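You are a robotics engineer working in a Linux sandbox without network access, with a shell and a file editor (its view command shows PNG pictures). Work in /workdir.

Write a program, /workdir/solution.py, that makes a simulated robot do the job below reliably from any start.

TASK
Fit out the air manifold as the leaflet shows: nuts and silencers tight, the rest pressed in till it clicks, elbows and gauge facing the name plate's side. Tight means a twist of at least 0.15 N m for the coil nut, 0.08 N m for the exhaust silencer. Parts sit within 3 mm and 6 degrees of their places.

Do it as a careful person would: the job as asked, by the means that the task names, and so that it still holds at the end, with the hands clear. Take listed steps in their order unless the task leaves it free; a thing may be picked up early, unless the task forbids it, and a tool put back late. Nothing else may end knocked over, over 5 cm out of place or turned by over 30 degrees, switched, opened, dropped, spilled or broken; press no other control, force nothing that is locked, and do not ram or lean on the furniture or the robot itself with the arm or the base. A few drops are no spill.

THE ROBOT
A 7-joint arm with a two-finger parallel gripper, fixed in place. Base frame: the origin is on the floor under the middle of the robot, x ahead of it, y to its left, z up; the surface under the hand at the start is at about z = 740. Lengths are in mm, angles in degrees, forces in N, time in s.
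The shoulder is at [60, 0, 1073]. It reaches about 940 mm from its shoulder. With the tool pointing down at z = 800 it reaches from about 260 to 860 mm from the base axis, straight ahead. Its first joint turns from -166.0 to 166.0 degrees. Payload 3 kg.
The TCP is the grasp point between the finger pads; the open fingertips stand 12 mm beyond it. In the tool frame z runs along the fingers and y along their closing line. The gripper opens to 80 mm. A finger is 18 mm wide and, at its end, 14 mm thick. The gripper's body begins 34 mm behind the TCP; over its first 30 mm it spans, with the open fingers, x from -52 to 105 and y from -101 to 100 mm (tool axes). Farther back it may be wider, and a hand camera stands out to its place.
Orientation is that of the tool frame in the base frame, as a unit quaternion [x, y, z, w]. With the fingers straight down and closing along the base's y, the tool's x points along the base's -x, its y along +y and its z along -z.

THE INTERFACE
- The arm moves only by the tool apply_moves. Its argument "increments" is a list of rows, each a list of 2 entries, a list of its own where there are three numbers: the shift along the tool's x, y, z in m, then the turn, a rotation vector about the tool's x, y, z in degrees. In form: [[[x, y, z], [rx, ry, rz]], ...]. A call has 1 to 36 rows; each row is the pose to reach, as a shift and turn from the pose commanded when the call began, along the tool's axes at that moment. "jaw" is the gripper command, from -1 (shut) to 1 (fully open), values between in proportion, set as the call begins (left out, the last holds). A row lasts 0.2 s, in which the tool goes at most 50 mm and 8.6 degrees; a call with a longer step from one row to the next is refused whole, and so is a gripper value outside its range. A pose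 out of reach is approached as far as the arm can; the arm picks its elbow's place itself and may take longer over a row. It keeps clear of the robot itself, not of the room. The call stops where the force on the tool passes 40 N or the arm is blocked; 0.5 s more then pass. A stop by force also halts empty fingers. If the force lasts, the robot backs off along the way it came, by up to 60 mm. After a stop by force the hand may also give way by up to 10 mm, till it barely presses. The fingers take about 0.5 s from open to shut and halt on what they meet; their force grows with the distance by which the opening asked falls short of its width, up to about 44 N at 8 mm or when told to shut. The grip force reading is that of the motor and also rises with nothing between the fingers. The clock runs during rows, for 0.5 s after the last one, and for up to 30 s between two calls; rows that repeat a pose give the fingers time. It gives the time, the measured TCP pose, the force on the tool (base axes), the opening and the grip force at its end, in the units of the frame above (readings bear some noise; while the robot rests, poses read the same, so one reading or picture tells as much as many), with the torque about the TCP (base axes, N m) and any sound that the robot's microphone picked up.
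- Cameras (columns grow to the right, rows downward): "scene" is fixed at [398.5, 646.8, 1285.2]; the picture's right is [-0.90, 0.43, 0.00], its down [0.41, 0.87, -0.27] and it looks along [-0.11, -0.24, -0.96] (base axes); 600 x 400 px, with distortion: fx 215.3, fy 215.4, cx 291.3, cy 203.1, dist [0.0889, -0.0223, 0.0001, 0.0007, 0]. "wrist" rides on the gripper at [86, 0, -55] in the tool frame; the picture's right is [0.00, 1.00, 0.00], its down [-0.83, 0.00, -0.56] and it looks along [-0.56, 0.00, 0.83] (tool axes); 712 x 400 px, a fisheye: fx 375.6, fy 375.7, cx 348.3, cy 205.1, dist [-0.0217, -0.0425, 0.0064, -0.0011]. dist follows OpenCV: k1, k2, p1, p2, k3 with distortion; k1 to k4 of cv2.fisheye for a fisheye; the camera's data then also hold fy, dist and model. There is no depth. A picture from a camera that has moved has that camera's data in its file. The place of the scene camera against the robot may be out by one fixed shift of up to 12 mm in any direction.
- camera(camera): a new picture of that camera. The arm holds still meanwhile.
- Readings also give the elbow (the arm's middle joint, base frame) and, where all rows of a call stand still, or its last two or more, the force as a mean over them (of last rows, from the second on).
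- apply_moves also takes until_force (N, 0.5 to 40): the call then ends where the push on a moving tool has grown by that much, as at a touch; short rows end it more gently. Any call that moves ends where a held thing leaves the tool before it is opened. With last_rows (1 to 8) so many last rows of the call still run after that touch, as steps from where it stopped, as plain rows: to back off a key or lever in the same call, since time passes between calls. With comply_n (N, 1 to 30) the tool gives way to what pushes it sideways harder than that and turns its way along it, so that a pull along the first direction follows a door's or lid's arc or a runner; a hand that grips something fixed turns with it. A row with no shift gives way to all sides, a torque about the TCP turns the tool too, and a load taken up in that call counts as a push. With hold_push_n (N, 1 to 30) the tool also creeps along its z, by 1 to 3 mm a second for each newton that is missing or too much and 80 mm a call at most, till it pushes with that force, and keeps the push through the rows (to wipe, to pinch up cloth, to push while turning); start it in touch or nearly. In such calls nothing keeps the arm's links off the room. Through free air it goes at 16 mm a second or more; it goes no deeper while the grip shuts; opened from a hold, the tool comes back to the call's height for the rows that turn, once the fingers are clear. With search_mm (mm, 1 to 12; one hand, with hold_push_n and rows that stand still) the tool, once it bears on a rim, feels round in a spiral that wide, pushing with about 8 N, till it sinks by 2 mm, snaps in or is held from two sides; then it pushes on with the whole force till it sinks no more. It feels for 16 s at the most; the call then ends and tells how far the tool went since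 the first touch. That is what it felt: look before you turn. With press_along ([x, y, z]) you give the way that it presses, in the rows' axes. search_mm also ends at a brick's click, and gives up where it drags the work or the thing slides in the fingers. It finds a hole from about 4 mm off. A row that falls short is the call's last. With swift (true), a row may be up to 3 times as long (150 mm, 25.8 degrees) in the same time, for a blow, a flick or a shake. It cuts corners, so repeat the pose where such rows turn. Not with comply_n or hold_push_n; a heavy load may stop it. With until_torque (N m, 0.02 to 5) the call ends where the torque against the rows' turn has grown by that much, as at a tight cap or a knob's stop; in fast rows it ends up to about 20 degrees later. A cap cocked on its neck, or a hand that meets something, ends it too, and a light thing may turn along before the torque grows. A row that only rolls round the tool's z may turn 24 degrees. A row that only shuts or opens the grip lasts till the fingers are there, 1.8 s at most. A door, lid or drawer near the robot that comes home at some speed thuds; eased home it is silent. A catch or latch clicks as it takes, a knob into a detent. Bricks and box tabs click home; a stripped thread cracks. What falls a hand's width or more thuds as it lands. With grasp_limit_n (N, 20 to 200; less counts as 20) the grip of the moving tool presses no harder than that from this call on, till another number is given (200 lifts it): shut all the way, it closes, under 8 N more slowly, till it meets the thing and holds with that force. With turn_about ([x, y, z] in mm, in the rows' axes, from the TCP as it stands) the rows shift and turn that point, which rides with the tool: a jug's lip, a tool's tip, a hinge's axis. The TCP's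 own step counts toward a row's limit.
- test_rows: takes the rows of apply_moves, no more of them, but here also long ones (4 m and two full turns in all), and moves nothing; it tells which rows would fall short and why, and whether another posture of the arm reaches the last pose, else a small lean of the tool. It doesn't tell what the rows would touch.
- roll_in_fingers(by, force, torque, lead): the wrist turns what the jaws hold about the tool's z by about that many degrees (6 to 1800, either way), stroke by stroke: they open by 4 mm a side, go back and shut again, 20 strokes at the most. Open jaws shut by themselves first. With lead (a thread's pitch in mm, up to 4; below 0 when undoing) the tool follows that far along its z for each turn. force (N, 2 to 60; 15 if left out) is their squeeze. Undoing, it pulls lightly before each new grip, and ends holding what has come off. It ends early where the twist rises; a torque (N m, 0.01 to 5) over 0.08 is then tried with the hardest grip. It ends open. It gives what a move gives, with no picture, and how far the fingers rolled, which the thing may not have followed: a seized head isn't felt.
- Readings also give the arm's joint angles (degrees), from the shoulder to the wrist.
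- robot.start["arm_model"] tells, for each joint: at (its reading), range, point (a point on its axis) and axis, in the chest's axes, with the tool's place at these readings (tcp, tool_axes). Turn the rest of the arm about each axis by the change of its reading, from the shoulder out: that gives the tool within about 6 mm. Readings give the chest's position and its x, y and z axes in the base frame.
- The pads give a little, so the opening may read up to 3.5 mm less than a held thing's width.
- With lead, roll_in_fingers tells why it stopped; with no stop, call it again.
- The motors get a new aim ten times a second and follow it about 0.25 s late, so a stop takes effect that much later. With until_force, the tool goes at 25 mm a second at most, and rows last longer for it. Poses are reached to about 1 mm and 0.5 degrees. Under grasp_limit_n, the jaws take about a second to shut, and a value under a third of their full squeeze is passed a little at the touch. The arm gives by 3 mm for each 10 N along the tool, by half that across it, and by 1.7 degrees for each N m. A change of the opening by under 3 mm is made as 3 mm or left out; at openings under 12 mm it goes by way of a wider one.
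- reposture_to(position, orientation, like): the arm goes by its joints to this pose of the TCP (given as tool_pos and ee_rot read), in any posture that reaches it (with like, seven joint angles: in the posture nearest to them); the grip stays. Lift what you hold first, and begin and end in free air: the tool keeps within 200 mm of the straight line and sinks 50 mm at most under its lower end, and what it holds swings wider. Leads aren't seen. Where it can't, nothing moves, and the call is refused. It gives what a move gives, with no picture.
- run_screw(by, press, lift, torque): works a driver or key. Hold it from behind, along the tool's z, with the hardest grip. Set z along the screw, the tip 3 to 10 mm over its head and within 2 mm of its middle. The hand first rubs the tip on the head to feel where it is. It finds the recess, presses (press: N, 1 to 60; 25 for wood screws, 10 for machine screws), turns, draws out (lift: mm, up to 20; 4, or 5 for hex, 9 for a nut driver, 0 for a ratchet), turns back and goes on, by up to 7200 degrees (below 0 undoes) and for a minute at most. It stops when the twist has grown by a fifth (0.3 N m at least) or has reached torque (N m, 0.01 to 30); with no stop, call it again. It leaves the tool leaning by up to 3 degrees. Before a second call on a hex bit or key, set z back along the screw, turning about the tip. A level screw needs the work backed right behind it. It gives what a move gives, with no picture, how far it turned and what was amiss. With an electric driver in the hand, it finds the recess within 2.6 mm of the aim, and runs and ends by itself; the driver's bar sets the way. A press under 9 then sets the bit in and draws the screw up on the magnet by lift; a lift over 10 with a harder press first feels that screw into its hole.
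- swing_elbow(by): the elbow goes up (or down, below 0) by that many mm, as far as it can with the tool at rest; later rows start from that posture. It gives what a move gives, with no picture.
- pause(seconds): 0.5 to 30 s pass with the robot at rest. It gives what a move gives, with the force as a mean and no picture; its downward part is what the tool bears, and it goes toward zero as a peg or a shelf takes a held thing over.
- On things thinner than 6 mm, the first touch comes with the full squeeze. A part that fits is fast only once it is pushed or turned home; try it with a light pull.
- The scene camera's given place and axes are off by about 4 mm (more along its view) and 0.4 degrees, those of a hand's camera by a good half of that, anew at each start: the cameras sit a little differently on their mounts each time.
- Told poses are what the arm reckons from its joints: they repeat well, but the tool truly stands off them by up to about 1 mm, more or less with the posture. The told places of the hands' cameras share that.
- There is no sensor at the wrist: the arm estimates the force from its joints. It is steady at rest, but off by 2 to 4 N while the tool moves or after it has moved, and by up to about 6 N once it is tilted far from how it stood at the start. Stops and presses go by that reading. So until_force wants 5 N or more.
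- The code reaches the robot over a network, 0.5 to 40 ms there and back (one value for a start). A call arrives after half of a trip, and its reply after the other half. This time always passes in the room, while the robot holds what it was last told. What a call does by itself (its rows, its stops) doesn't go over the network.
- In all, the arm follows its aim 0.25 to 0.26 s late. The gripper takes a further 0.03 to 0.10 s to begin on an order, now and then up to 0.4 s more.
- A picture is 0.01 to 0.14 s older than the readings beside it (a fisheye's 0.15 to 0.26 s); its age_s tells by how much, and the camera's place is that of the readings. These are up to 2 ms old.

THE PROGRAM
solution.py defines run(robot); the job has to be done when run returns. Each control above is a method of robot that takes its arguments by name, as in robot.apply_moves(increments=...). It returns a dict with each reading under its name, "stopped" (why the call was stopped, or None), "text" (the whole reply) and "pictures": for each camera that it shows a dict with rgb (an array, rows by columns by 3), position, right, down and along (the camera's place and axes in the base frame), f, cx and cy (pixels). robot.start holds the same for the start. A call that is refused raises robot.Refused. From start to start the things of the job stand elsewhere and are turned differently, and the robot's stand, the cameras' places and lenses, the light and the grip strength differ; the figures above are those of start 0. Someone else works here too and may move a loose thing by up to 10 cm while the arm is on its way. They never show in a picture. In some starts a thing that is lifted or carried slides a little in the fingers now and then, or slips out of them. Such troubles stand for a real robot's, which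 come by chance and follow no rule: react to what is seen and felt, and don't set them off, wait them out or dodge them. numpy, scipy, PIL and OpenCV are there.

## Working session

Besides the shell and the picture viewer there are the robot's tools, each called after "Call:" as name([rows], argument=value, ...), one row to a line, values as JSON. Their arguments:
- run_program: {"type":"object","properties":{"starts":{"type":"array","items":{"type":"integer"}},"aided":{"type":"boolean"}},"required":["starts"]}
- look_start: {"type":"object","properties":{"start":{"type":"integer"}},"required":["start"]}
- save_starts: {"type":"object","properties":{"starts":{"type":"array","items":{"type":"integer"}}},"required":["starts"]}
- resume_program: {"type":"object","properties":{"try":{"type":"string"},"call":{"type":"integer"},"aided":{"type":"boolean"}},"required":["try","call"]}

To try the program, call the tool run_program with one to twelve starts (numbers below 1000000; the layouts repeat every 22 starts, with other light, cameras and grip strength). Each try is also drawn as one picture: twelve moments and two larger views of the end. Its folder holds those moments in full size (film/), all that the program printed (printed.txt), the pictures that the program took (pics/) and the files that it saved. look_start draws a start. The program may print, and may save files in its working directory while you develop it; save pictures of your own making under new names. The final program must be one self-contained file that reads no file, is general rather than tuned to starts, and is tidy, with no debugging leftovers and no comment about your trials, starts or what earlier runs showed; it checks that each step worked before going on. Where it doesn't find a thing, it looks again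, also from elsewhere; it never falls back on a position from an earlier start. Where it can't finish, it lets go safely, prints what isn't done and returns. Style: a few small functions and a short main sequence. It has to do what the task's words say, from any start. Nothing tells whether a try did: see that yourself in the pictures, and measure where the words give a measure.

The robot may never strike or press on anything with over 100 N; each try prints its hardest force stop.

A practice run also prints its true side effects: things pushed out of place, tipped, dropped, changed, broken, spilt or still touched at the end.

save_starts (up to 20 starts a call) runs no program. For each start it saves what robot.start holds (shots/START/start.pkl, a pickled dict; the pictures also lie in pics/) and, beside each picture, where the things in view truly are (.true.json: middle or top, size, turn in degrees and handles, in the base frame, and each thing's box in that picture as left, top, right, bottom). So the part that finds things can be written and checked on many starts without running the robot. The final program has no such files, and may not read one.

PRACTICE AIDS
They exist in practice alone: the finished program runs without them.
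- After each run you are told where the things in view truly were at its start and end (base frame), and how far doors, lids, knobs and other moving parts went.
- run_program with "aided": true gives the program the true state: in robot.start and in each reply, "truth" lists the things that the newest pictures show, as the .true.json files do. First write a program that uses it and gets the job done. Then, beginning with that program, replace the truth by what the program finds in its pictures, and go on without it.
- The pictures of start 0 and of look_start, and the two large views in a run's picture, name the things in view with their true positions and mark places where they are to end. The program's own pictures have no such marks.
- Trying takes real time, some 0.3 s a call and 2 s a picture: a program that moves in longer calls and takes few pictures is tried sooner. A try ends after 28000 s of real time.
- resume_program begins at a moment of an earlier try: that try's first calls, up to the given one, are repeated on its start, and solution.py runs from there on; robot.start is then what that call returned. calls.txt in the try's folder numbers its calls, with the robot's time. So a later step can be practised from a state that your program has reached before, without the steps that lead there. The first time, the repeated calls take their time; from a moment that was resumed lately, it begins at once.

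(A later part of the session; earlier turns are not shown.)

```bash
cd /workdir/dev; cat src/e_arm.py src/f_room.py; cat lib.py t_crop.py t_show.py t_dial.py debug.py
```

```text
# ---------------------------------------------------------------- the arm

SHOULDER = np.array([60.0, 0.0, 1073.0])
UPPER, FORE = np.array([82.5, 0.0, 316.0]), np.array([-82.5, 0.0, 384.0])
WRIST_OFFSET, TOOL_LENGTH = 88.0, 207.0
MAST, MAST_ROOM = np.array([-145.0, 185.0]), 135  # the mast on the robot's stand, and how far the forearm keeps off it
LIMITS = np.array([[-164, 164], [-99, 99], [-164, 164], [22, 174], [-164, 164], [-33, 179], [-209, 119]], float)


def links(q):
    """The poses of the forearm's end and of the tool at the joint angles q."""
    elbow = pose(SHOULDER) @ turn(Z, q[0]) @ turn(Y, q[1]) @ turn(Z, q[2]) @ pose(UPPER) @ turn(Y, q[3])
    wrist = elbow @ pose(FORE) @ turn(Z, q[4])
    return wrist, wrist @ turn(Y, q[5]) @ shift(-WRIST_OFFSET) @ turn(Z, q[6]) @ shift(z=TOOL_LENGTH)


def spun(vectors, axis, angles):
    """Each row of vectors turned about the y (1) or z (2) axis by its own angle in radians."""
    i, j = (axis + 1) % 3, (axis + 2) % 3
    out, c, s = np.array(vectors), np.cos(angles), np.sin(angles)
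    out[..., i], out[..., j] = c * vectors[..., i] - s * vectors[..., j], s * vectors[..., i] + c * vectors[..., j]
    return out


def postures(tool):
    """All sets of joint angles that put the tool there clear of the mast, one for each degree of the last joint."""
    q7 = np.radians(np.arange(*LIMITS[6]))
    axes = spun(np.repeat(tool[:3, None, :3], len(q7), 1), 2, q7)
    reach = tool[:3, 3] - TOOL_LENGTH * tool[:3, 2] - SHOULDER + WRIST_OFFSET * axes[..., 0].T
    bend = ((reach ** 2).sum(1) - UPPER @ UPPER - FORE @ FORE) / (2 * norm(UPPER) * norm(FORE))
    q4 = np.radians(angle_between(UPPER, FORE)) + np.arccos(np.clip(bend, -1, 1))
    in_forearm = spun(np.tile(UPPER, (len(q7), 1)), 1, -q4) + FORE
    in_wrist = np.einsum("ni,inj->nj", reach, axes)
    sine = -in_wrist[:, 1] / in_forearm[:, 0]
    ok = np.tile(np.flatnonzero((abs(bend) < 1) & (abs(sine) < 1)), 2)
    q4, q7, q5 = q4[ok], q7[ok], np.arcsin(sine[ok])
    q5[len(ok) // 2:] = np.pi - q5[len(ok) // 2:]
    q6 = np.arctan2(in_forearm[ok, 0] * np.cos(q5), in_forearm[ok, 2]) - np.arctan2(in_wrist[ok, 0], in_wrist[ok, 2])
    R = spun(spun(spun(axes[:, ok], 1, q6), 2, q5), 1, q4)
    q = np.degrees([np.arctan2(R[1, :, 2], R[0, :, 2]), np.arccos(np.clip(R[2, :, 2], -1, 1)),
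                    np.arctan2(R[2, :, 1], -R[2, :, 0]), q4, q5, q6, q7]).T
    forearm = SHOULDER + np.linspace((R @ UPPER).T, reach[ok], 7)
    q = q[norm(forearm[..., :2] - MAST, axis=2).min(0) > MAST_ROOM]
    q = np.vstack([q, q * (1, -1, 1, 1, 1, 1, 1) + (180, 0, 180, 0, 0, 0, 0)])
    q[:, :6] = wrapped(q[:, :6])
    return q[joint_room(q).min(1) > 3]


def joint_room(q):
    return np.minimum(q - LIMITS[:, 0], LIMITS[:, 1] - q)


def strain(q):
    """How awkward a posture is: near a joint's end, or with the elbow swung aside."""
    return 3 * np.exp(-joint_room(q) / 10).sum(-1) + (q[..., 2] / 40) ** 2 + (q[..., 4] / 120) ** 2


def posture(tool, near=None):
    """The easiest posture for a tool pose, or the one nearest to `near`; None if it is out of reach."""
    q = postures(tool)
    q = q[abs(q[:, 2]) < 75]
    if not len(q):
        return None
    return q[np.argmin(strain(q) + (0 if near is None else (((q - near) / 15) ** 2).sum(1)))]


def hand_pose(place, azimuth, lean=0.0):
    """Fingers down with the camera looking towards `azimuth`; a positive lean lowers the camera."""
    return pose(place) @ turn(Z, azimuth) @ turn(Y, 180 - lean)


class Trouble(Exception):
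    """A step that did not work out."""


class Slip(Trouble):
    """A part that has left the fingers."""


class Arm:
    """The robot's controls, in terms of poses. `tool` is the measured pose, `aim` the commanded one."""

    def __init__(self, robot):
        self.robot, self.heard = robot, ""
        self.held = None  # a part, with its pose in the tool's frame
        self.note(robot.start)

    def note(self, reply, aim=None):
        self.tool = pose(reply["tool_pos"], Rotation.from_quat(reply["ee_rot"]).as_matrix())
        followed = aim is not None and not reply.get("stopped") and norm(twist_between(aim, self.tool)) < 2.5
        self.aim = aim if followed else self.tool
        self.joints, self.gap = np.array(reply["joint angles"]), reply["finger_gap"]
        self.heard += "".join(line for line in reply.get("text", "").splitlines() if line.startswith("heard"))
        if self.held and self.gap < 4:
            raise Slip(f"the {self.held.name} slipped out of the fingers")
        return reply

    def follow(self, stations, **options):
        """Goes through these poses, a row each."""
        rows = [twist_between(np.eye(4), inv(self.aim) @ T) for T in stations]
        return self.robot.apply_moves(increments=[[(r[:3] / 1000).tolist(), r[3:].tolist()] for r in rows], **options)

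    def move(self, goal, step=30.0, still=0, **options):
        """Goes straight to a pose; tells whether it got there."""
        twist = twist_between(self.aim, goal)
        count = min(int(max(norm(twist[:3]) / step, norm(twist[3:]) / 8)) + 1, 36 - still)
        stations = [nudged(self.aim, twist * (k + 1) / count) for k in range(count)] + [goal] * still
        reply = self.note(self.follow(stations, **options), goal)
        return not reply["stopped"] and "out of reach" not in reply["text"]

    def swing(self, joints):
        """Goes to a posture by the joints, in stages that stay close to the even way there; tells whether it could."""
        count = int(abs((joints - self.joints) / (60, 60, 60, 60, 80, 80, 170)).max()) + 1
        for q in np.linspace(self.joints, joints, count + 1)[1:]:
            T = links(q)[1]
            try:
                reply = self.robot.reposture_to(position=T[:3, 3].tolist(), like=q.tolist(),
                                                orientation=Rotation.from_matrix(T[:3, :3]).as_quat().tolist())
            except self.robot.Refused:
                return False
            if self.note(reply, T)["stopped"]:
                raise Trouble("the arm was stopped on its way")
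        return True

    def grip(self, opening):
        self.move(self.aim, jaw=min(opening, 80) / 40 - 1)

    def push(self, force, wiggle=False, **options):
        """Presses straight down, giving way to what has led the tool aside; a wiggle works a part past an edge."""
        middle = pose(np.r_[self.tool[:2, 3], self.aim[2, 3]], self.aim[:3, :3])
        circles = [nudged(middle, min(1.4, 3 - a / 5.5) * np.r_[np.cos(a), np.sin(a), 0, np.cos(a), np.sin(a), np.sin(0.7 * a)])
                   for a in np.arange(0, 16.5, 0.75) if wiggle]
        stations = [self.aim] * 8 if "search_mm" in options else circles + [middle] * 8
        self.note(self.follow(stations, hold_push_n=force, press_along=(-self.aim[2, :3]).tolist(), **options), middle)

    def picture(self):
        self.note(self.robot.pause(seconds=0.5), self.aim)
        return self.robot.camera(camera="wrist")["pictures"]["wrist"]


# ---------------------------------------------------------------- keeping clear

def spaced(a, b, step):
    return np.linspace(a, b, int(np.abs(np.subtract(b, a)).max() / step) + 2)


def shell(step, *levels):
    """Points (x, y, z, radius) over a piece of the hand; each level is a rectangle (z, x0, x1, y0, y1)."""
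    return np.array([(x, y, z, 0) for a, b in zip(levels, levels[1:]) for z, x0, x1, y0, y1 in spaced(a, b, step)
                     for x in spaced(x0, x1, step) for y in spaced(y0, y1, step)
                     if z == levels[0][0] or x in (x0, x1) or y in (y0, y1)])


FINGER_POINTS = shell(5, (12, -9, 9, 0, 14.5), (-6, -9, 9, 0, 16.5), (-21, -10, 10, 5, 26), (-34, -10, 10, 10, 26))
HAND_POINTS = np.vstack([shell(8, (-34, -17, 17, -102, 102), (-55, -25, 25, -102, 102), (-110, -25, 25, -102, 102)),
                         shell(8, (-47, -52, -25, -17, 17), (-85, -52, -25, -17, 17)),
                         shell(8, (-52, 75, 110, -16, 16), (-85, 25, 110, -16, 16)),
                         [(0, 0, z, 47) for z in range(-150, -291, -35)], [(0, -60, -150, 35)]])
ARM_POINTS = np.array([(0, 0, 0, 55), (0, -80, 0, 55)] + [(0, -80, z, 45) for z in (-60, -120, -180)]
                      + [(0, 0, z, 60) for z in (-240, -300, -384)], float)
FACES = np.array([turn(Z, a)[:3, 0] for a in range(0, 360, 30)] + [Z, LEAFLET_SLOPE[:3, 2]])
SURROUNDINGS = [box("room", (-1500, 1500), (360, 1500), (-100, 1500), step=999),
                box("room", (-1500, -610), (-350, 360), (-100, 60), step=999),
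                box("room", (610, 1500), (-350, 360), (-100, 60), step=999)]


class Room:
    """Things as upright prisms, so that whatever is clear of them can go straight up."""

    def __init__(self, things):
        planes, self.costs = [], {}
        for thing in things:
            level = thing.pose[:3, np.argmin(abs(thing.pose[2, :3]).round(1))]
            faces = FACES @ turn(Z, heading(level))[:3, :3].T
            planes += [np.c_[faces, -(carry(thing.pose, solid.corners) @ faces.T).max(0)]
                       for solid in thing.solids if np.ptp(solid.corners, axis=0).min() > 1]
        self.planes = np.array(planes)

    def distances(self, points):
        """For each prism that may be near, how far each of these points (x, y, z, radius) is from it."""
        low, high = (points[:, :3] - points[:, 3:]).min(0), (points[:, :3] + points[:, 3:]).max(0)
        normals, offsets = self.planes[..., :3], self.planes[..., 3]
        near = self.planes[(np.minimum(normals * low, normals * high).sum(2) + offsets).max(1) < 130]
        return (near[..., :3] @ points[:, :3].T + near[..., 3:]).max(1) - points[:, 3]

    def gaps(self, joints, opening, load=None):
        """How far the arm in a posture stays from the table and from each thing near it."""
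        wrist, tool = links(joints)
        finger = FINGER_POINTS + (0, opening / 2, 0, 0)
        local = [HAND_POINTS, finger, finger * (1, -1, 1, 1)] + ([] if load is None else [np.pad(load, ((0, 0), (0, 1)))])
        points = np.vstack([np.c_[carry(T, p[:, :3]), p[:, 3]] for T, p in ((tool, np.vstack(local)), (wrist, ARM_POINTS))])
        height = points[:, 2] - points[:, 3] - TABLE_TOP
        return np.r_[height.min(), self.distances(points).min(1)]

    def cost(self, tool, opening):
        """How awkward and how cramped a tool pose is; infinite if it can't be had."""
        key = (tool.round(2) + 0.0).tobytes(), opening
        if key not in self.costs:
            q = posture(tool)
            gaps = np.zeros(1) if q is None else self.gaps(q, opening)
            self.costs[key] = strain(q) + 6 * np.exp(-gaps / 3).sum() if gaps.min() > 1 else np.inf
        return self.costs[key]

    def is_open(self, joints, opening, load=None, margin=15):
        """Whether the arm may swing through a posture: well off all things, and above any part lying unseen."""
        gaps = self.gaps(joints, opening, load)
        return gaps.min() > margin and gaps[0] > 23 + margin

    def open_above(self, joints, level, opening, load=None):
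        """The lowest open posture with the tool straight above where it is at these joint angles, from a level on."""
        tool = links(joints)[1]
        for rise in np.arange(max(level - tool[2, 3], 0), 400, 10):
            q = joints if rise < 5 else posture(raised(tool, rise), joints)
            if q is not None and self.is_open(q, opening, load, 15 if rise < 5 else 20):
                return q
        raise Trouble("there is no room above the hand")

    def way(self, joints, goal, opening, load, wary):
        """Postures to swing through from above the arm's place to above another posture, as low as is safe.

        A wary way leads high and past a drawn-in posture."""
        for retract, level in product((True,), (890, 940)) if wary else product((False, True), (0, 850, 890, 940)):
            ends = [self.open_above(q, level, opening, load) for q in (joints, goal)]
            homes = [np.r_[heading(links(q)[1][:3, 3] - SHOULDER), -12, 0, 141, 0, 51, q[6]] for q in ends]
            way = [ends[0], *(homes if retract else ()), ends[1]]
            if all(self.is_open(q, opening, load) for a, b in zip(way, way[1:]) for q in spaced(a, b, 2)):
                return way
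        raise Trouble("there is no free way for the arm")


import sys,time,glob as _g
for f in sorted(_g.glob('/workdir/dev/src/*.py')): exec(compile(open(f).read(),f,'exec'))
from data import *
np.set_printoptions(precision=1,suppress=True,linewidth=200)
def overlay(v,things,others=(),k=1,gamma=.7,color=(0,255,0)):
    im=cv2.resize((255*(v.rgb/255)**gamma).astype(np.uint8),None,fx=k,fy=k,interpolation=cv2.INTER_CUBIC)
    for t in things:
        P,_=outline(v,t,[o for o in others if o is not t])
        for p in (v.project(P)+.5)*k-.5: cv2.circle(im,(int(round(p[0])),int(round(p[1]))),0,color,-1)
    return im
def crop(v,t,others=(),size=200,half=None):
    P,_=outline(v,t,[o for o in others if o is not t]); px=v.project(P); cs=v.project(t.corners()); c=(cs.max(0)+cs.min(0))/2; h=half or (cs.max(0)-cs.min(0)).max()/2+10; s=size/2/h
    im=cv2.warpAffine((255*(v.rgb/255)**.65).astype(np.uint8),np.array([[s,0,size/2-s*c[0]],[0,s,size/2-s*c[1]]]),(size,size),flags=cv2.INTER_CUBIC)
    for p in (px-c)*s+size/2: cv2.circle(im,(int(round(p[0])),int(round(p[1]))),0,(0,255,0),-1)
    return im
def load_scene(run):
    tint,fix,poses=pickle.load(open(f'/tmp/scene_{run}.pkl','rb'))
    return [View(p,0,fix,tint) for p in pics(run)[1:]],[Thing(n,SCENERY[n],T) for n,T in poses.items()]
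KIND={'solenoid coil':'coil','coil nut':'nut','coil plug':'plug','elbow fitting':'elbow','blanking cap':'cap'}
def truth(s):
    d={}
    for c in ('scene','wrist'):
        for t in json.load(open(f'../shots/{s%22}/pics/000_{c}.true.json'))['things']: d[tuple(t['centre'])]=t
    return list(d.values())
def rundir(r): return _g.glob(f'../runs/{r}*')[0] if '_' not in str(r) else f'../runs/{r}'
def things_of(rows): return [Thing(n,SHAPES.get(n) or SCENERY["leaflet's room" if n=='leaflet' else n],T,b,0,(n in SHAPES and b==0) or None) for n,T,b in rows]
def load_view(run,n,fix=None):
    d=pickle.load(open(f'{rundir(run)}/v{n:04d}.pkl','rb')); st=d['state']
    p=dict(d['cam']); p['rgb']=cv2.imread(sorted(_g.glob(f'{rundir(run)}/pics/*_wrist.png'),key=lambda f:int(f.split('/')[-1].split('_')[0]))[-len(numbers(run)):][numbers(run).index(n)])[:,:,::-1].copy()
    if fix is not None: st['fix'],st['tint']=fix
    return View(p,st['gap'],st['fix'],st['tint']),d
def numbers(run,who=None):
    L=[l.split() for l in open(f'{rundir(run)}/log.txt') if l.startswith('## picture')]
    return [int(l[2]) for l in L if who is None or l[3] in who]
def label(im,text,at=(3,14)): cv2.putText(im,text,tuple(int(a) for a in at),0,.45,(255,0,255)); return im
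# t_crop.py RUN:n[:x,y,z] ... : crops round the loose part nearest to the tool (or a place), plain and with the outline as then known
from lib import *
ims=[]
for a in sys.argv[1:]:
    run,n,*at=a.split(':'); v,d=load_view(run,int(n)); st=d['state']
    L=things_of(st['loose']); c=np.array(eval(at[0]),float) if at else min(L,key=lambda p:norm((p.centre()-v.tool[:3,3])[:2])).centre()
    p=v.project(c); s=150/(375*36/norm(c-v.eye))
    im=cv2.warpAffine(np.uint8(255*(v.rgb/255)**.7),np.array([[s,0,150-s*p[0]],[0,s,150-s*p[1]]]),(300,300),flags=cv2.INTER_CUBIC)
    th=L+things_of(st['fitted'])+[t.at(v.tool@t.pose) for t in things_of(st['held'])]
    for t in th:
        for q in (v.project(outline(v,t,[o for o in th+things_of(st['scenery']) if o is not t])[0])-p)*s+150: cv2.circle(im,(int(round(q[0])),int(round(q[1]))),0,(0,255,0),-1)
    ims.append(label(im,a[:20]))
sheet(ims,5,'/tmp/a.png')
from lib import *
def show(run,ns,k=1,cols=2,after=True):
    ims=[]; N=numbers(run)
    for n in ns:
        v,d=load_view(run,n); st=d['state']
        th=things_of(st['fitted'])+things_of(st['loose'])+[t.at(v.tool@t.pose) for t in things_of(st['held'])]
        ims.append(label(overlay(v,th,things_of(st['scenery'])+th,k),f"{n} {d['who']}"))
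    sheet(ims,cols,'/tmp/a.png')
if __name__=='__main__': show(sys.argv[1],list(map(int,sys.argv[2:])))
from lib import *
import glob as _g
ims=[]
for r in sorted(_g.glob(f'../runs/{sys.argv[1]}_*')):
    run=r.split('/')[-1]; n=numbers(run)[-1]; v,d=load_view(run,n); g=things_of(d['state']['fitted'])[-1]
    towards, steps = unit(carry(inv(g.pose), v.eye) - 33 * Z)[1], np.arange(-11, 12.0)
    face = np.stack(np.broadcast_arrays(steps, 10 * np.sign(towards), 33 + steps[:, None]), -1)
    grey = sample(v.rgb, v.project(carry(g.pose, face))).mean(-1)
    m=np.median(abs(grey - cv2.GaussianBlur(grey, (0, 0), 2.5)))
    im=v.rgb.copy(); im[:138,:138]=cv2.resize(grey,(138,138),interpolation=cv2.INTER_NEAREST)[...,None]
    ims.append(label(im,f'{run} tow {towards:.2f} print {m:.1f} mean {grey.mean():.0f}')); print(run,round(towards,2),round(m,2),grey.mean().round(),norm(v.eye-g.centre()).round())
sheet(ims,2,'/tmp/a.png')


# ======== development logging ========
import pickle as _pk, time as _time
np.set_printoptions(precision=1,suppress=True,linewidth=220)
_S={'n':0,'t':0,'bench':None,'calls':0}
_note=Arm.note
def _log_note(self,reply,aim=None):
    _S['t']=reply.get('t',0); _S['calls']+=1
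    extra=[l for l in reply.get('text','').split('\n') if l.split(':')[0] not in ('t','tool_pos','ee_rot','force','ft_torque','finger_gap','finger_force','joint angles','elbow','chest position','chest axes','mean force')]
    if _S['calls']>1: _LOG.write('%d t%.1f %s %s F%s gap %.1f q7 %.0f %s\n'%(_S['calls']-1,_S['t'],_sys._getframe(1).f_code.co_name+'<'+_sys._getframe(2).f_code.co_name+'<'+_sys._getframe(3).f_code.co_name,reply['tool_pos'],reply['force'],reply['finger_gap'],reply['joint angles'][6],' | '.join(extra)[:300])); _LOG.flush()
    return _note(self,reply,aim)
import sys as _sys
_LOG=open('log.txt','w')
Arm.note=_log_note
_print=print
def print(*a,**k):
    _print(*a,**k); _LOG.write('## '+' '.join(map(str,a))+'\n'); _LOG.flush()
def log(*a): _LOG.write('## '+' '.join(map(str,a))+'\n'); _LOG.flush()
def _dump(b):
    d=lambda ts:[(t.name,t.pose,t.blur) for t in ts]
    return dict(scenery=d(b.scenery.values()),fitted=d(b.fitted),loose=d(b.loose),held=d([b.arm.held] if b.arm.held else []),fix=b.fix,tint=b.tint,gap=b.arm.gap,tool=b.arm.tool,joints=b.arm.joints,spots=b.spots,doubt=b.doubt)
def _picture(self):
    self.note(self.robot.pause(seconds=0.5), self.aim)
    o=self.robot.camera(camera='wrist'); _S['calls']+=1; n=_S['calls']-1
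    who=_sys._getframe(2).f_code.co_name
    _pk.dump(dict(who=who,truth=o.get('truth'),state=_dump(_S['bench']),cam={k:v for k,v in o['pictures']['wrist'].items() if k!='rgb'}),open('v%04d.pkl'%n,'wb'))
    log('picture',n,who)
    return o['pictures']['wrist']
Arm.picture=_picture
_init=Bench.__init__
def _binit(self,arm): _init(self,arm); _S['bench']=self
Bench.__init__=_binit
_survey=Bench.survey
def _bsurvey(self,*a):
    _survey(self,*a); print('survey',_S['t'],'cpu',round(_time.process_time()),'fix',twist_between(np.eye(4),self.fix),'parts',len(self.loose),{k:sum(p.name==k for p in self.loose) for k in COUNTS if sum(p.name==k for p in self.loose)!=COUNTS[k]})
    _pk.dump(_dump(self),open('survey.pkl','wb'))
Bench.survey=_bsurvey
_take=take
def take(bench,move):
    T=move.source@move.grasp; G=move.goal@move.grasp; lean=lambda T:round(np.degrees(np.arcsin(-T[2,0])))
    log('MOVE',move.part.name,move.part.centre(),'->',move.host.name,move.goal[:3,3],'w',move.width,'lean',lean(T),lean(G),'cost %.1f'%move.cost,'cpu',round(_time.process_time()))
    return _take(bench,move)
_fit=fit
def fit(views,thing,others,*a,**k):
    r=_fit(views,thing,others,*a,**k); who=_sys._getframe(1).f_code.co_name
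    if who in('sight','seat_part','calibrate','<genexpr>'):
        tw=twist_between(thing.pose,r[0]); R=views[0].tool[:3,:3]; log('  fit',who,thing.name,'tool axes',R.T@tw[:3],R.T@tw[3:],'agree %.2f'%r[1])
    return r


_presence=presence
def presence(view,thing,others):
    r=_presence(view,thing,others); who=_sys._getframe(1).f_code.co_name
    if who not in('take_stock',): log('  presence',who,thing.name,np.round(r,2).tolist())
    return r
_make_out=make_out
def make_out(view,place,others,known=None):
    before=known and known.pose; r=_make_out(view,place,others,known)
    if known and _sys._getframe(2).f_code.co_name!='survey' and (r is not known or _sys._getframe(2).f_code.co_name=='take'):
        log('  make_out',known.name,place,'->',('same',twist_between(before,r.pose)) if r is known else r and (r.name,r.centre(),r.pose[2,:3]))
    elif r and not known and _S['bench'].spots is not None and _sys._getframe(3).f_code.co_name!='survey': log('  found',r.name,r.centre(),r.pose[2,:3])
    return r
_run=run
def run(robot):
    try: _run(robot)
    finally:
        _pk.dump(_dump(_S['bench']),open('final.pkl','wb')); print('end t',_S['t'],'cpu',round(_time.process_time()),'calls',_S['calls'])
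class _Spy:
    def __init__(s,robot): s._r=robot
    def __getattr__(s,k): return getattr(s._r,k)
    def reposture_to(s,**k):
        q0=_S['bench'].arm.joints
        try: r=s._r.reposture_to(**k)
        except s._r.Refused as e:
            P=np.array([links(q)[1][:3,3] for q in np.linspace(q0,k['like'],21)])
            log('REFUSED',q0,'->',np.array(k['like']),P[0],P[-1],'dip %.0f'%(min(P[0,2],P[-1,2])-P[:,2].min()),'off %.0f'%norm(P-np.linspace(P[0],P[-1],21),axis=1).max(),str(e)[:400]); raise
        if abs(np.subtract(r["joint angles"],k["like"])).max()>8 and abs(k["like"][1])>4: log('POSTURE',q0,'->',np.array(k['like']),'got',np.array(r['joint angles']))
        return r
_ainit=Arm.__init__
Arm.__init__=lambda self,robot:_ainit(self,_Spy(robot))
```

```bash
cd /workdir/dev; cat src/c_view.py; cat mk.sh res.sh lg.sh ed.py
```

```text
# ---------------------------------------------------------------- pictures

MOUNT = pose((86.66, -0.2, -55.4), np.array([[0, 1, 0], [-0.82688, 0, -0.56238], [-0.56238, 0, 0.82688]]).T)
FINGER = [Solid("hidden", [(x, y, z) for x in (-10, 10) for y, z in
                         ((-0.4, 12.6), (15, 12.6), (-0.4, -6.6), (10, -34), (27, -34), (27, -21))], step=50)]

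# Mean and spread of warmth, greenness and log brightness against the table's, and how greenness follows warmth.
COLOURS = {
    "table": ((0.00, 0.000, -0.10), (0.028, 0.011, 0.33), 0.06),
    "white": ((-0.16, -0.030, 0.22), (0.035, 0.012, 0.22), 0.12),
    "grey": ((-0.23, -0.043, -0.28), (0.045, 0.015, 0.22), 0.11),
    "black": ((-0.20, -0.050, -1.40), (0.090, 0.030, 0.33), 0.18),
    "gloss": ((-0.21, -0.047, -0.95), (0.080, 0.025, 0.60), 0.15),
    "wood": ((0.56, 0.057, -0.45), (0.090, 0.014, 0.28), 0.26),
    "bronze": ((0.70, 0.040, -0.58), (0.090, 0.015, 0.25), 0.20),
    "brass": ((0.75, 0.193, -0.65), (0.170, 0.022, 0.38), 0.31),
    "red": ((1.13, -0.600, -0.60), (0.280, 0.060, 0.35), -0.42),
    "blue": ((-1.20, -0.010, -0.55), (0.250, 0.055, 0.35), -0.05),
}
NAMES = list(COLOURS) + ["hidden", "room"]


def shades(rgb):
    log = np.log(rgb.astype(np.float32) + 6)
    return np.stack([log[..., 0] - log[..., 2], log[..., 1] - (log[..., 0] + log[..., 2]) / 2,
                     np.log(rgb.mean(-1, dtype=np.float32) + 6)], -1)


def table_shade(rgb, tint, widths=(0.04, 0.04)):
    """The most common shade near a tint."""
    seen = shades(rgb).reshape(-1, 3)
    for width in widths:
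        weight = np.exp(-0.5 * (((seen[:, :2] - tint) * (1, 2.5) / width) ** 2).sum(1)) * (seen[:, 2] > 3.8) + 1e-9
        shade = weight @ seen / weight.sum()
        tint = shade[:2]
    return shade


def sample(image, pixels):
    return cv2.remap(image, pixels.astype(np.float32), None, cv2.INTER_LINEAR, borderMode=cv2.BORDER_REPLICATE)


def trace(origin, things, rays):
    """How far each ray runs among these things, and the colour that it meets."""
    flat = rays.reshape(-1, 3)
    depth, colour = np.full(len(flat), np.inf), np.full(len(flat), NAMES.index("room"))
    for thing in things:
        eye = carry(inv(thing.pose), origin)
        for solid in thing.solids:
            towards = solid.centre - eye
            least = towards @ towards - solid.radius ** 2
            near = np.flatnonzero(flat @ (thing.pose[:3, :3] @ towards) > (np.sqrt(least) if least > 0 else -np.inf))
            if len(near):
                hit = solid.depth(eye, flat[near] @ thing.pose[:3, :3])
                nearer = hit < depth[near]
                depth[near[nearer]], colour[near[nearer]] = hit[nearer], NAMES.index(solid.colour)
    return depth.reshape(rays.shape[:-1]), colour.reshape(rays.shape[:-1])


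class View:
    """One picture of the hand's camera; `fix` is how the camera truly sits on its mount."""

    def __init__(self, picture, gap, fix, tint):
        axes = np.array([picture["right"], picture["down"], picture["along"]], float).T
        self.told = pose(picture["position"], Rotation.from_matrix(axes).as_matrix())
        self.tool = self.told @ inv(MOUNT)
        self.camera = self.told @ fix
        self.focal = np.array([picture["f"], picture["fy"]])
        self.centre = np.array([picture["cx"], picture["cy"]])
        self.dist = np.r_[picture["dist"][::-1], 1.0]
        self.rgb = cv2.GaussianBlur(picture["rgb"], (0, 0), 0.6)
        self.size = np.array(self.rgb.shape[1::-1])
        self.shade = table_shade(self.rgb[::4, ::4], tint)
        self.fingers = [Thing("finger", FINGER, self.tool @ turn(Z, side) @ shift(y=gap / 2)) for side in (0, 180)]

    @property
    def eye(self):
        return self.camera[:3, 3]

    def project(self, points):
        q = (points - self.eye) @ self.camera[:3, :3]
        r = np.maximum(np.hypot(q[..., 0], q[..., 1]), 1e-9)
        theta = np.minimum(np.arctan2(r, q[..., 2]), 1.4)
        return self.centre + self.focal * q[..., :2] * (theta * np.polyval(self.dist, theta ** 2) / r)[..., None]

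    def rays(self, pixels):
        xy = (np.asarray(pixels, float) - self.centre) / self.focal
        theta = r = norm(xy, axis=-1, keepdims=True)
        for _ in range(8):
            theta = np.minimum(r / np.polyval(self.dist, theta ** 2), 1.4)
        return np.concatenate([unit(xy) * np.sin(theta), np.cos(theta)], -1) @ self.camera[:3, :3].T

    def pixels(self, step=1):
        return np.stack(np.meshgrid(*(np.arange(0, n, step) for n in self.size)), -1)

    def shows(self, pixels):
        return ((pixels > 2) & (pixels < self.size - 3)).all(-1) & (norm(pixels - self.centre, axis=-1) < 0.46 * self.size[0])

    def likeness(self, pixels):
        """How much each of these pixels is like each colour, from 0 to 1."""
        rgb = sample(self.rgb, pixels)
        seen = shades(rgb) - self.shade.astype(np.float32)
        alike = np.zeros((len(NAMES),) + pixels.shape[:-1], np.float32)
        for k, (mean, spread, slope) in enumerate(COLOURS.values()):
            off = seen - np.float32(mean)
            off[..., 1] -= slope * off[..., 0]
            alike[k] = np.exp(-((off / np.float32(spread)) ** 2).sum(-1) / 10)
        glare = (rgb[..., 0] > 215) & (seen[..., 2] > 0.35)
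        for name in ("brass", "white"):
            alike[NAMES.index(name)] = np.maximum(alike[NAMES.index(name)], 0.7 * glare)
        return alike

    def trace(self, things, rays):
        return trace(self.eye, things + self.fingers, rays)


# ---------------------------------------------------------------- finding by colour

class Patch:
    """A straightened square of a picture about a point, with what each colour would explain better than `others`."""

    def __init__(self, view, centre, half, others):
        self.eye, self.half, self.range = view.eye, half, norm(centre - view.eye)
        ahead = unit(centre - view.eye)
        right = unit(np.cross(view.camera[:3, 1], ahead))
        self.axes = np.array([right, np.cross(ahead, right), ahead])
        steps = np.arange(-half, half + 1.0)
        self.rays = unit(np.stack(np.broadcast_arrays(steps, steps[:, None], self.range), -1) @ self.axes)
        pixels = view.project(view.eye + self.rays)
        self.depth, colour = view.trace(others, self.rays)
        alike = view.likeness(pixels)
        alike[NAMES.index("room")] = 0.6
        self.open = view.shows(pixels) & (colour != NAMES.index("hidden")) & (self.depth > self.range - 20)
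        self.gain = (alike - np.take_along_axis(alike, colour[None], 0)) * self.open

    def flat(self, points):
        q = (points - self.eye) @ self.axes.T
        return q[:, :2] * self.range / q[:, 2:] + self.half

    def match(self, thing, reach, normal=Z):
        """Shifts a thing by up to `reach` across `normal` to where it fits best; gives the score and the thing there."""
        size = 2 * (self.half - reach) + 1
        labels = np.full((size, size), 255, np.uint8)
        for solid in sorted(thing.solids, key=lambda s: -norm(carry(thing.pose, s.centre) - self.eye)):
            hull = cv2.convexHull(np.int32((self.flat(carry(thing.pose, solid.corners)) - reach) * 16))
            cv2.fillConvexPoly(labels, hull, NAMES.index(solid.colour), shift=4)
        scores = sum(cv2.matchTemplate(self.gain[k], np.float32(labels == k), cv2.TM_CCORR)
                     for k in {NAMES.index(solid.colour) for solid in thing.solids})
        _, score, _, (u, v) = cv2.minMaxLoc(scores)
        centre = thing.centre()
        ray = np.r_[self.flat(centre[None])[0] + (u, v) - reach - self.half, self.range] @ self.axes
        moved = self.eye + ray * ((centre - self.eye) @ normal) / (ray @ normal)
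        return score, thing.at(pose(moved - centre) @ thing.pose)

    def presence(self, thing):
        """How much better a thing explains the pixels that it covers, what share of it shows, and how large an area."""
        depth, colour = trace(self.eye, [thing], self.rays)
        covered = colour < len(COLOURS)
        shown = self.open & covered & (depth < self.depth)
        gain, area = np.take_along_axis(self.gain, colour[None], 0)[0], shown.sum()
        return gain[shown].sum() / max(area, 1), area / max(covered.sum(), area + 15), area


def presence(view, thing, others):
    """How much better a picture is explained with a thing than without it, and what share of the thing shows."""
    if not view.shows(view.project(thing.centre())):
        return 0.0, 0.0
    return Patch(view, thing.centre(), 38, others).presence(thing)[:2]


def find_slab(views, thing, size, height, others, table=None):
    """Lays the pictures out flat at a height, and gives the pose of the best rectangle of the thing's colour."""
    cell, half = (4, 190) if table else (8, 180)
    steps = cell * np.arange(-half, half + 1.0)
    frame = pose(np.r_[(table.pose if table else shift(400))[:2, 3], height])
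    grid = carry(frame, np.stack(np.broadcast_arrays(steps, steps[:, None], 0), -1))
    total, weight = np.zeros(grid.shape[:2]), np.zeros(grid.shape[:2])
    for view in views:
        pixels, offset = view.project(grid), grid - view.eye
        seen = view.shows(pixels)
        seen[seen] = view.trace(others, unit(offset[seen]))[0] > norm(offset[seen], axis=1)
        total += seen * (np.minimum(4 * view.likeness(pixels)[NAMES.index(thing.solids[0].colour)], 2) - 1)
        weight += seen
    votes = total / np.maximum(weight, 1)
    if table:
        votes[(abs(carry(inv(table.pose), grid)[..., :2]) > table.solids[0].corners[:, :2].max(0)).any(-1)] = -1
    inner = np.round(np.divide(size, cell)).astype(int)
    best = -np.inf, None
    for yaw in range(180):
        turned = cv2.warpAffine(votes, cv2.getRotationMatrix2D((half, half), yaw, 1), votes.shape)
        sums = [cv2.boxFilter(turned, -1, tuple((inner // 2 * 2 + 1 + rim).tolist()), normalize=False) for rim in (0, 6)]
        _, score, _, (u, v) = cv2.minMaxLoc(2 * sums[0] - sums[1])
        if score > best[0]:
            best = score, frame @ turn(Z, yaw) @ shift(steps[u], steps[v])
    return best[1]


def find_leaflet(views, table):
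    """The pose of the leaflet, from where its foot and its sides hide the table."""
    rim = np.array([(x, 0, 0, 0, -1, 0) for x in range(-200, 201, 40)]
                   + [(210 * side, y, 0, side, 0, 0) for side in (-1, 1) for y in range(20, 120, 20)])
    places = np.array([(x, y, 0) for x in range(-400, 401, 8) for y in range(0, 300, 6)])
    bare = [(view.likeness(view.pixels(2))[NAMES.index("table")] - 0.3) * np.isinf(view.trace([], view.rays(view.pixels(2)))[0])
            for view in views]
    best = -np.inf, None
    for yaw in range(-12, 13, 3):
        score = np.zeros(len(places))
        for side in (-1, 1):
            border = carry(turn(Z, yaw) @ LEAFLET_SLOPE, rim[:, :3] + 7 * side * rim[:, 3:])
            points = carry(table.pose, places[:, None] + border)
            for view, image in zip(views, bare):
                pixels = view.project(points)
                score += side * (sample(image, pixels / 2) * view.shows(pixels)).sum(1)
        if score.max() > best[0]:
            best = score.max(), table.pose @ pose(places[score.argmax()]) @ turn(Z, yaw)
    return best[1]


# ---------------------------------------------------------------- fitting by edges

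def outline(view, thing, others):
    """Points and tangents of the edges of a thing that show in a picture."""
    point, tangent, n1, n2 = np.vstack([s.edges for s in thing.solids]).transpose(1, 0, 2)
    towards = carry(inv(thing.pose), view.eye) - point
    front1, front2 = (towards * n1).sum(1) > 0, (towards * n2).sum(1) > 0
    sharp = (front1 != front2) | (front1 & ((n1 * n2).sum(1) < 0.55))
    point, tangent = carry(thing.pose, point[sharp]), tangent[sharp] @ thing.pose[:3, :3].T
    depth, _ = view.trace(others + [thing], unit(point - view.eye))
    shown = (depth > norm(point - view.eye, axis=1) - 1.5) & view.shows(view.project(point))
    return point[shown], tangent[shown]


def find_edges(view, points, tangents, reach):
    """Looks across each expected edge: its pixel, its normal, how far off it is seen, and how clearly."""
    pixels = view.project(points)
    normals = unit(view.project(points + 0.2 * tangents) - pixels) @ np.array([[0, 1], [-1, 0]])
    steps = np.arange(-reach - 1, reach + 1.01, 0.5)
    profile = sample(view.rgb.astype(np.float32), pixels[:, None] + steps[:, None] * normals[:, None])
    change = (profile[:, 2:] - profile[:, :-2]) / np.sqrt(profile.mean((1, 2), keepdims=True) + 10)
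    grey = change.mean(2, keepdims=True)
    strength = np.sqrt(grey[..., 0] ** 2 + 4 * ((change - grey) ** 2).sum(2))
    peak = (strength[:, 1:-1] >= strength[:, 2:]) & (strength[:, 1:-1] > strength[:, :-2])
    merit = peak * np.sqrt(strength[:, 1:-1]) * np.exp(-0.5 * (steps[2:-2] / reach) ** 2)
    k, rows = merit.argmax(1) + 1, np.arange(len(points))
    before, best, after = strength[rows, k - 1], strength[rows, k], strength[rows, k + 1]
    offsets = steps[k + 1] + np.clip(0.25 * (after - before) / (2 * best - before - after + 1e-6), -0.5, 0.5)
    return pixels, normals, offsets, np.clip(best - 0.3, 0, 1) * (merit.max(1) > 0)


def fit(views, thing, others, spread, reaches=(5, 3, 2, 2), axes=np.eye(3), fix=None):
    """Moves a thing till its edges lie on those seen; gives its pose and how well they then agree.

    `spread` is how far off its place and turn may be, along `axes`. With `fix`, the camera's seat is fitted too."""
    scale = np.r_[spread, () if fix is None else (3, 3, 3, 0.3, 0.3, 0.3)]

    def arrange(x):
        twist = x * scale
        for view in views if fix is not None else ():
            view.camera = view.told @ nudged(fix, twist[6:])
        return nudged(thing.pose, np.r_[axes @ twist[:3], axes @ twist[3:6]])

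    x, agreement = np.zeros(len(scale)), 0.0
    for reach in np.round(np.multiply(reaches, max(1, 170 / norm(thing.centre() - views[0].eye)))):
        T = arrange(x)
        outlines = [(view, *outline(view, thing.at(T), others)) for view in views]
        seen = [(view, points, *find_edges(view, points, tangents, reach))
                for view, points, tangents in outlines if len(points)]
        if not seen:
            break
        columns = []
        for step in np.eye(len(x)) * 0.01:
            move = arrange(x + step) @ inv(T)
            columns.append(np.concatenate([((view.project(carry(move, points)) - pixels) * normals).sum(1) / 0.01
                                           for view, points, pixels, normals, *_ in seen]))
        J, dx = np.array(columns).T, np.zeros(len(x))
        offsets, clarity = (np.concatenate([s[k] for s in seen]) for k in (4, 5))
        for _ in range(5):
            weight = clarity / (1 + ((offsets - J @ dx) / (reach / 3)) ** 2) ** 2
            dx = np.linalg.solve(J.T @ (J * weight[:, None]) + np.eye(len(x)), J.T @ (weight * offsets) - x)
        x, agreement = x + dx, weight.mean()
    return arrange(x), agreement
# sh mk.sh [extra.py ...]: development build; "sh mk.sh final" builds the clean one
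if [ "$1" = final ]; then cat src/*.py > ../solution.py; else cat src/*.py debug.py "$@" > ../solution.py; fi
# sh res.sh RUN PICTURE : a build that carries on from that picture (resume at call PICTURE-1)
cat > /tmp/x_go.py <<F


def run(robot):
    bench=restore(robot,'$1',$2)
    try:
        for kind, seat in STEPS[len(bench.fitted):${3:-99}]:
            fit_part(bench, kind, seat)
        print("The manifold is fitted out.")
    except (Trouble, robot.Refused) as trouble:
        print(f"Stopped: {trouble}.")
    finally:
        _pk.dump(_dump(bench),open('final.pkl','wb')); print('end t',_S['t'],'cpu',round(_time.process_time()),'calls',_S['calls'])
    withdraw(bench)
F
sh mk.sh x_restore.py /tmp/x_go.py
# sh lg.sh RUN FROM TO [width] : the log between two call numbers, without the idle calls
awk -v a=$2 -v b=$3 '/^[0-9]/{n=$1} n>=a && n<=b' /workdir/runs/$1*/log.txt | grep -v "_picture<" | grep -v "fit <genexpr>" | sed 's/: the force on the tool changed.*/ FORCE/; s/tool axes //; s/joints allow a turn[^]]*]//; s/the twist at the wrist //; s/the tool went since the first touch/went/; s/; the commanded pose is now the measured one//; s/array//g' | cut -c1-${4:-190}
def edit(f,*pairs):
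    s=open('/workdir/dev/src/'+f).read()
    for a,b in pairs:
        if isinstance(a,tuple):
            i=s.index(a[0]); a=s[i:s.index(a[1],i) if a[1] else None]
        assert s.count(a)==1,(f,a)
        s=s.replace(a,b)
    open('/workdir/dev/src/'+f,'w').write(s)
```

```bash
cd /workdir/dev; awk '/^1030 /{p=1} p' ../runs/027_start108/log.txt | grep "^##" | cut -c1-170 | head -190
```

```text
## picture 1032 take
##   make_out gauge [ 32.9 646.  740. ] -> ('same', array([-0.5, -0.4, -0. ,  0. , -0. , -0.1]))
##   make_out elbow [188.8 447.8 740. ] -> None
## picture 1041 sight
##   fit sight gauge tool axes [-0.1  0.   0.1] [ 0.1 -0.1 -0. ] agree 0.74
##   fit sight rack tool axes [ 0.5 -0.   0.2] [-0. -0.  0.] agree 0.81
## MOVE gauge [279.1 633.  779.7] -> block [422.9 245.4 773.1] w 20 lean 0 0 cost 0.6 cpu 298
## picture 1051 take
##   make_out gauge [279.1 633.  760.1] -> ('same', array([-0.6,  0.3,  0.6,  1.3, -0.2, -0. ]))
## Trying again: the gauge slipped out of the fingers.
## picture 1059 look_down_at
##   found gauge [277.7 624.6 775.8] [-0.9  0.   0.4]
## MOVE gauge [277.7 624.6 775.8] -> rack [156.1 665.6 760.1] w 20 lean 10 -58 cost 0.7 cpu 307
## picture 1064 take
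##   make_out gauge [277.7 624.6 760.1] -> ('coil', array([277.5, 621.3, 776.1]), array([ 0.,  0., -1.]))
## Trying again: the gauge does not lie as it did.
## picture 1068 look_down_at
##   make_out coil [277.5 621.3 760.1] -> ('gauge', array([271.5, 617.1, 775.8]), array([0.9, 0. , 0.4]))
## MOVE gauge [271.5 617.1 775.8] -> rack [279.1 633.  760.1] w 20 lean 0 -68 cost 0.6 cpu 315
## picture 1072 take
##   make_out gauge [271.5 617.1 760.1] -> ('same', array([0.7, 0. , 0. , 0. , 0. , 2.1]))
## picture 1081 sight
##   fit sight gauge tool axes [ 4.8 -0.8 -1. ] [-1.   0.  -0.2] agree 0.17
## Trying again: the gauge does not sit in the fingers as meant.
## picture 1092 look_down_at
##   make_out gauge [133.4 479.4 740. ] -> ('nut', array([116.8, 497.9, 751.3]), array([-1.,  0., -0.]))
##   found nut [109.2 498.5 746. ] [ 0. -0.  1.]
## picture 1095 look_down_at
## picture 1098 look_down_at
## picture 1102 look_down_at
## picture 1105 look_down_at
## picture 1109 look_down_at
## picture 1112 look_down_at
## picture 1115 look_down_at
## picture 1119 look_down_at
## picture 1122 look_down_at
## picture 1126 look_down_at
## picture 1134 look_down_at
## picture 1138 look_down_at
## picture 1141 look_down_at
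## picture 1145 look_down_at
## picture 1153 look_down_at
## picture 1157 look_down_at
## picture 1161 look_down_at
## picture 1165 look_down_at
## picture 1168 look_down_at
## picture 1172 look_down_at
## Trying again: no gauge was found.
## picture 1175 look_down_at
## picture 1178 look_down_at
## picture 1182 look_down_at
## picture 1188 look_down_at
##   found elbow [188.8 441.1 755. ] [-0. -1.  0.]
## picture 1191 look_down_at
## picture 1194 look_down_at
## picture 1197 look_down_at
## picture 1205 look_down_at
## picture 1209 look_down_at
##   make_out nut [115.9 499.  740. ] -> None
##   make_out elbow [188.8 441.1 740. ] -> None
## picture 1213 look_down_at
##   make_out nut [109.2 498.5 740. ] -> ('nut', array([122.9, 501.7, 751.3]), array([-1.,  0., -0.]))
## picture 1216 look_down_at
## picture 1219 look_down_at
##   make_out nut [122.9 501.7 740. ] -> None
## picture 1222 look_down_at
##   found gauge [108.7 492.3 755.7] [0.9 0.  0.4]
## MOVE gauge [108.7 492.3 755.7] -> rack [221.1 659.9 760.1] w 20 lean -35 33 cost 0.9 cpu 372
## picture 1226 take
##   make_out gauge [108.7 492.3 740. ] -> ('silencer', array([113.5, 497.4, 756.5]), array([ 0., -0., -1.]))
## Trying again: the gauge does not lie as it did.
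## picture 1230 look_down_at
##   make_out silencer [113.5 497.4 740. ] -> ('gauge', array([111.2, 494.9, 755.7]), array([ 0.9, -0. ,  0.4]))
## MOVE gauge [111.2 494.9 755.7] -> rack [156.1 665.6 760.1] w 20 lean -30 38 cost 0.9 cpu 382
## picture 1234 take
##   make_out gauge [111.2 494.9 740. ] -> ('same', array([ 2. ,  2.4, -0. , -0. , -0. ,  4.6]))
## picture 1242 sight
##   fit sight gauge tool axes [-1.6 -0.3  2.2] [-1.   0.  -0.2] agree 0.41
##   fit sight gauge tool axes [-0.8 -0.4  1.8] [-0.8  1.5 -0.2] agree 0.41
##   fit sight gauge tool axes [-0.3 -0.3  1.7] [-0.9  2.6  0.2] agree 0.26
##   fit sight gauge tool axes [-0.4 -0.9 -0.7] [0.  4.5 0.2] agree 0.33
##   fit sight gauge tool axes [-2.1 -0.3 -0.2] [-0.5  4.8 -0. ] agree 0.25
##   fit sight rack tool axes [-1.7 -1.1  2. ] [0.1 0.  0.1] agree 0.80
## MOVE gauge [153.3 666.1 779.3] -> block [422.9 245.4 773.1] w 20 lean 0 0 cost 1.8 cpu 384
## picture 1252 take
##   make_out gauge [153.3 666.1 759.7] -> ('same', array([  1.5,   1.6, -10.1,  -0.7,   4.8,   2.8]))
## picture 1261 sight
##   fit sight gauge tool axes [-0.9 -0.2  1.5] [ 0.3 -0.  -0.5] agree 0.43
##   fit sight gauge tool axes [-2.  -0.3  1.5] [ 0.4 -2.  -0.4] agree 0.43
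##   fit sight gauge tool axes [-1.1 -0.4 -2.3] [ 0.4  0.4 -0.5] agree 0.44
##   fit sight gauge tool axes [-1.7 -0.3  5.3] [ 0.4 -2.1 -0.2] agree 0.41
##   fit sight gauge tool axes [ 3.5 -0.1 -4. ] [-0.3  7.8  0.4] agree 0.32
##   fit sight block tool axes [-0.3 -0.5 -0.6] [0.  0.  0.2] agree 0.46
## Trying again: the gauge did not click.
## picture 1279 look_down_at
##   fit <genexpr> block tool axes [-1.   1.8 -0.7] [-0.3  0.   0.5] agree 0.50
##   fit <genexpr> block tool axes [0.6 0.4 0.4] [-0.2  0.   0.3] agree 0.07
## picture 1282 look_down_at
##   make_out gauge [501.6 395.2 740. ] -> ('gauge', array([481.6, 379.7, 750.1]), array([-0.,  1.,  0.]))
## MOVE gauge [481.6 379.7 750.1] -> table [475.1 532.  750. ] w 40.5 lean -15 -15 cost 11.3 cpu 399
## picture 1285 take
##   make_out gauge [481.6 379.7 740. ] -> ('gauge', array([460. , 378.3, 750.1]), array([0., 1., 0.]))
## Trying again: the gauge does not lie as it did.
## MOVE gauge [460.  378.3 750.1] -> table [483.6 470.  750.1] w 40.986017080344055 lean -20 -20 cost 6.3 cpu 406
## picture 1288 take
##   make_out gauge [460.  378.3 740. ] -> ('same', array([-0. ,  0.2,  0. , -0. , -0. ,  0.2]))
## picture 1301 look_down_at
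##   make_out gauge [501.1 480.1 740. ] -> ('gauge', array([500.8, 480.6, 750.1]), array([0., 1., 0.]))
## MOVE gauge [500.8 480.6 750.1] -> rack [188.5 630.6 759.6] w 40.5 lean 20 -70 cost 14.2 cpu 419
## picture 1305 take
##   make_out gauge [500.8 480.6 740. ] -> ('same', array([ 0.4,  0.1,  0. , -0. ,  0. ,  0.5]))
## Trying again: there is no room to grip the gauge.
## MOVE gauge [501.2 480.8 750.1] -> table [483.6 470.  750.1] w 40.5 lean -5 -5 cost 11.3 cpu 424
## picture 1310 take
##   make_out gauge [501.2 480.8 740. ] -> ('same', array([-0.7, -0.3,  0. ,  0. , -0. , -0.4]))
## picture 1323 look_down_at
##   make_out gauge [501.1 479.7 740. ] -> ('gauge', array([501.6, 479.5, 750.1]), array([0., 1., 0.]))
## MOVE gauge [501.6 479.5 750.1] -> rack [118.1 701.6 759.7] w 40.5 lean 20 -70 cost 14.1 cpu 434
## picture 1326 take
##   make_out gauge [501.6 479.5 740. ] -> ('same', array([ 0.4,  0.1,  0. , -0. ,  0. ,  0.5]))
## Trying again: there is no room to grip the gauge.
## MOVE gauge [501.9 479.8 750.1] -> table [534.5 409.1 750.1] w 40.5 lean 0 0 cost 11.3 cpu 441
## picture 1329 take
##   make_out gauge [501.9 479.8 740. ] -> ('same', array([-0.4, -0.1,  0. , -0. ,  0. , -0.4]))
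## picture 1343 look_down_at
##   make_out gauge [515.5 409.4 740. ] -> ('gauge', array([516.2, 409.2, 750.1]), array([-0.,  1.,  0.]))
## MOVE gauge [516.2 409.2 750.1] -> rack [118.1 701.6 759.7] w 40.5 lean 25 -65 cost 9.8 cpu 451
## picture 1347 take
##   make_out gauge [516.2 409.2 740. ] -> ('same', array([-0.8, -0.2, -0. ,  0. , -0. , -0.1]))
## picture 1356 sight
##   fit sight gauge tool axes [-0.4 -0.   0.3] [0. 0. 0.] agree 0.61
##   fit sight rack tool axes [ 0.3 -0.8  0.1] [ 0.2 -0.  -0.1] agree 0.78
## MOVE gauge [118.4 702.1 779.5] -> block [422.9 245.5 774. ] w 20 lean 0 0 cost 1.2 cpu 453
## picture 1366 take
##   make_out gauge [118.4 702.1 760. ] -> ('same', array([ 1.3,  0.8,  0.3,  2.9, -1.1, -0.3]))
## picture 1375 sight
##   fit sight gauge tool axes [ 1.9  0.6 -1.3] [-0.6  0.3 -0.1] agree 0.53
##   fit sight gauge tool axes [ 2.5  0.6 -1.3] [-0.6  1.4 -0.1] agree 0.57
##   fit sight gauge tool axes [ 2.6  0.6 -5.2] [-0.6  1.4 -0.1] agree 0.58
##   fit sight gauge tool axes [2.4 0.6 2.5] [-0.6  1.5 -0.2] agree 0.57
##   fit sight gauge tool axes [ 2.8  0.1 -1.5] [-0.6 -0.5  0.8] agree 0.17
##   fit sight block tool axes [-0.2 -0.6  0.2] [-0.  -0.   0.2] agree 0.46
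## picture 1383 seat_part
##   fit seat_part gauge tool axes [ 1.2 -0.3 -2.6] [-0.  -1.7  0.2] agree 0.55
##   presence seat_part gauge [0.5, 0.99]
## picture 1388 look_down_at
## The manifold is fitted out.
## end t 3190.8 cpu 458 calls 1390
```

```bash
cd /workdir/dev; R=027_start108; python3 t_crop.py $R:1059:277,622,776 $R:1064:277,622,776 $R:1068:277,622,776 $R:1072:277,622,776 $R:1081 $R:1092:111,495,755 $R:1222:111,495,755 $R:1226:111,495,755 $R:1230:111,495,755 $R:1234:111,495,755 $R:1242:156,665,800 $R:1252:156,665,780 $R:1261:423,245,815 $R:1285 $R:1305; sh lg.sh 027_start108 1051 1059
```

```text
1052 t2536.0 move<take<take [277.8, 632.6, 854.2] F[1.5, 1.2, 0.3] gap 30.0 q7 -4 
1053 t2538.7 move<take<take [277.8, 632.9, 799.3] F[0.6, 0.1, -1.2] gap 30.0 q7 -4 
1054 t2539.6 move<grip<take [277.8, 632.8, 799.3] F[0.9, 0.2, -1.4] gap 20.0 q7 -4 
1055 t2541.2 move<go_straight<travel [278.1, 632.9, 860.8] F[-1.1, -0.5, -0.7] gap 0.0 q7 -4  | stopped in row 4: the held thing left the tool
## Trying again: the gauge slipped out of the fingers.
1056 t2542.6 move<grip<travel [278.4, 632.8, 860.3] F[0.0, 0.6, -0.7] gap 79.9 q7 -4 
1057 t2544.7 swing<<genexpr><travel [304.6, 586.7, 885.4] F[0.1, 1.2, 0.1] gap 79.9 q7 55 
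## picture 1059 look_down_at
##   found gauge [277.7 624.6 775.8] [-0.9  0.   0.4]
## MOVE gauge [277.7 624.6 775.8] -> rack [156.1 665.6 760.1] w 20 lean 10 -58 cost 0.7 cpu 307Traceback (most recent call last):
  File "/workdir/dev/t_crop.py", line 6, in <module>
    L=things_of(st['loose']); c=np.array(eval(at[0]),float) if at else min(L,key=lambda p:norm((p.centre()-v.tool[:3,3])[:2])).centre()
                                                                       ~~~^^^^^^^^^^^^^^^^^^^^^^^^^^^^^^^^^^^^^^^^^^^^^^^^^^^^
ValueError: min() iterable argument is empty
```

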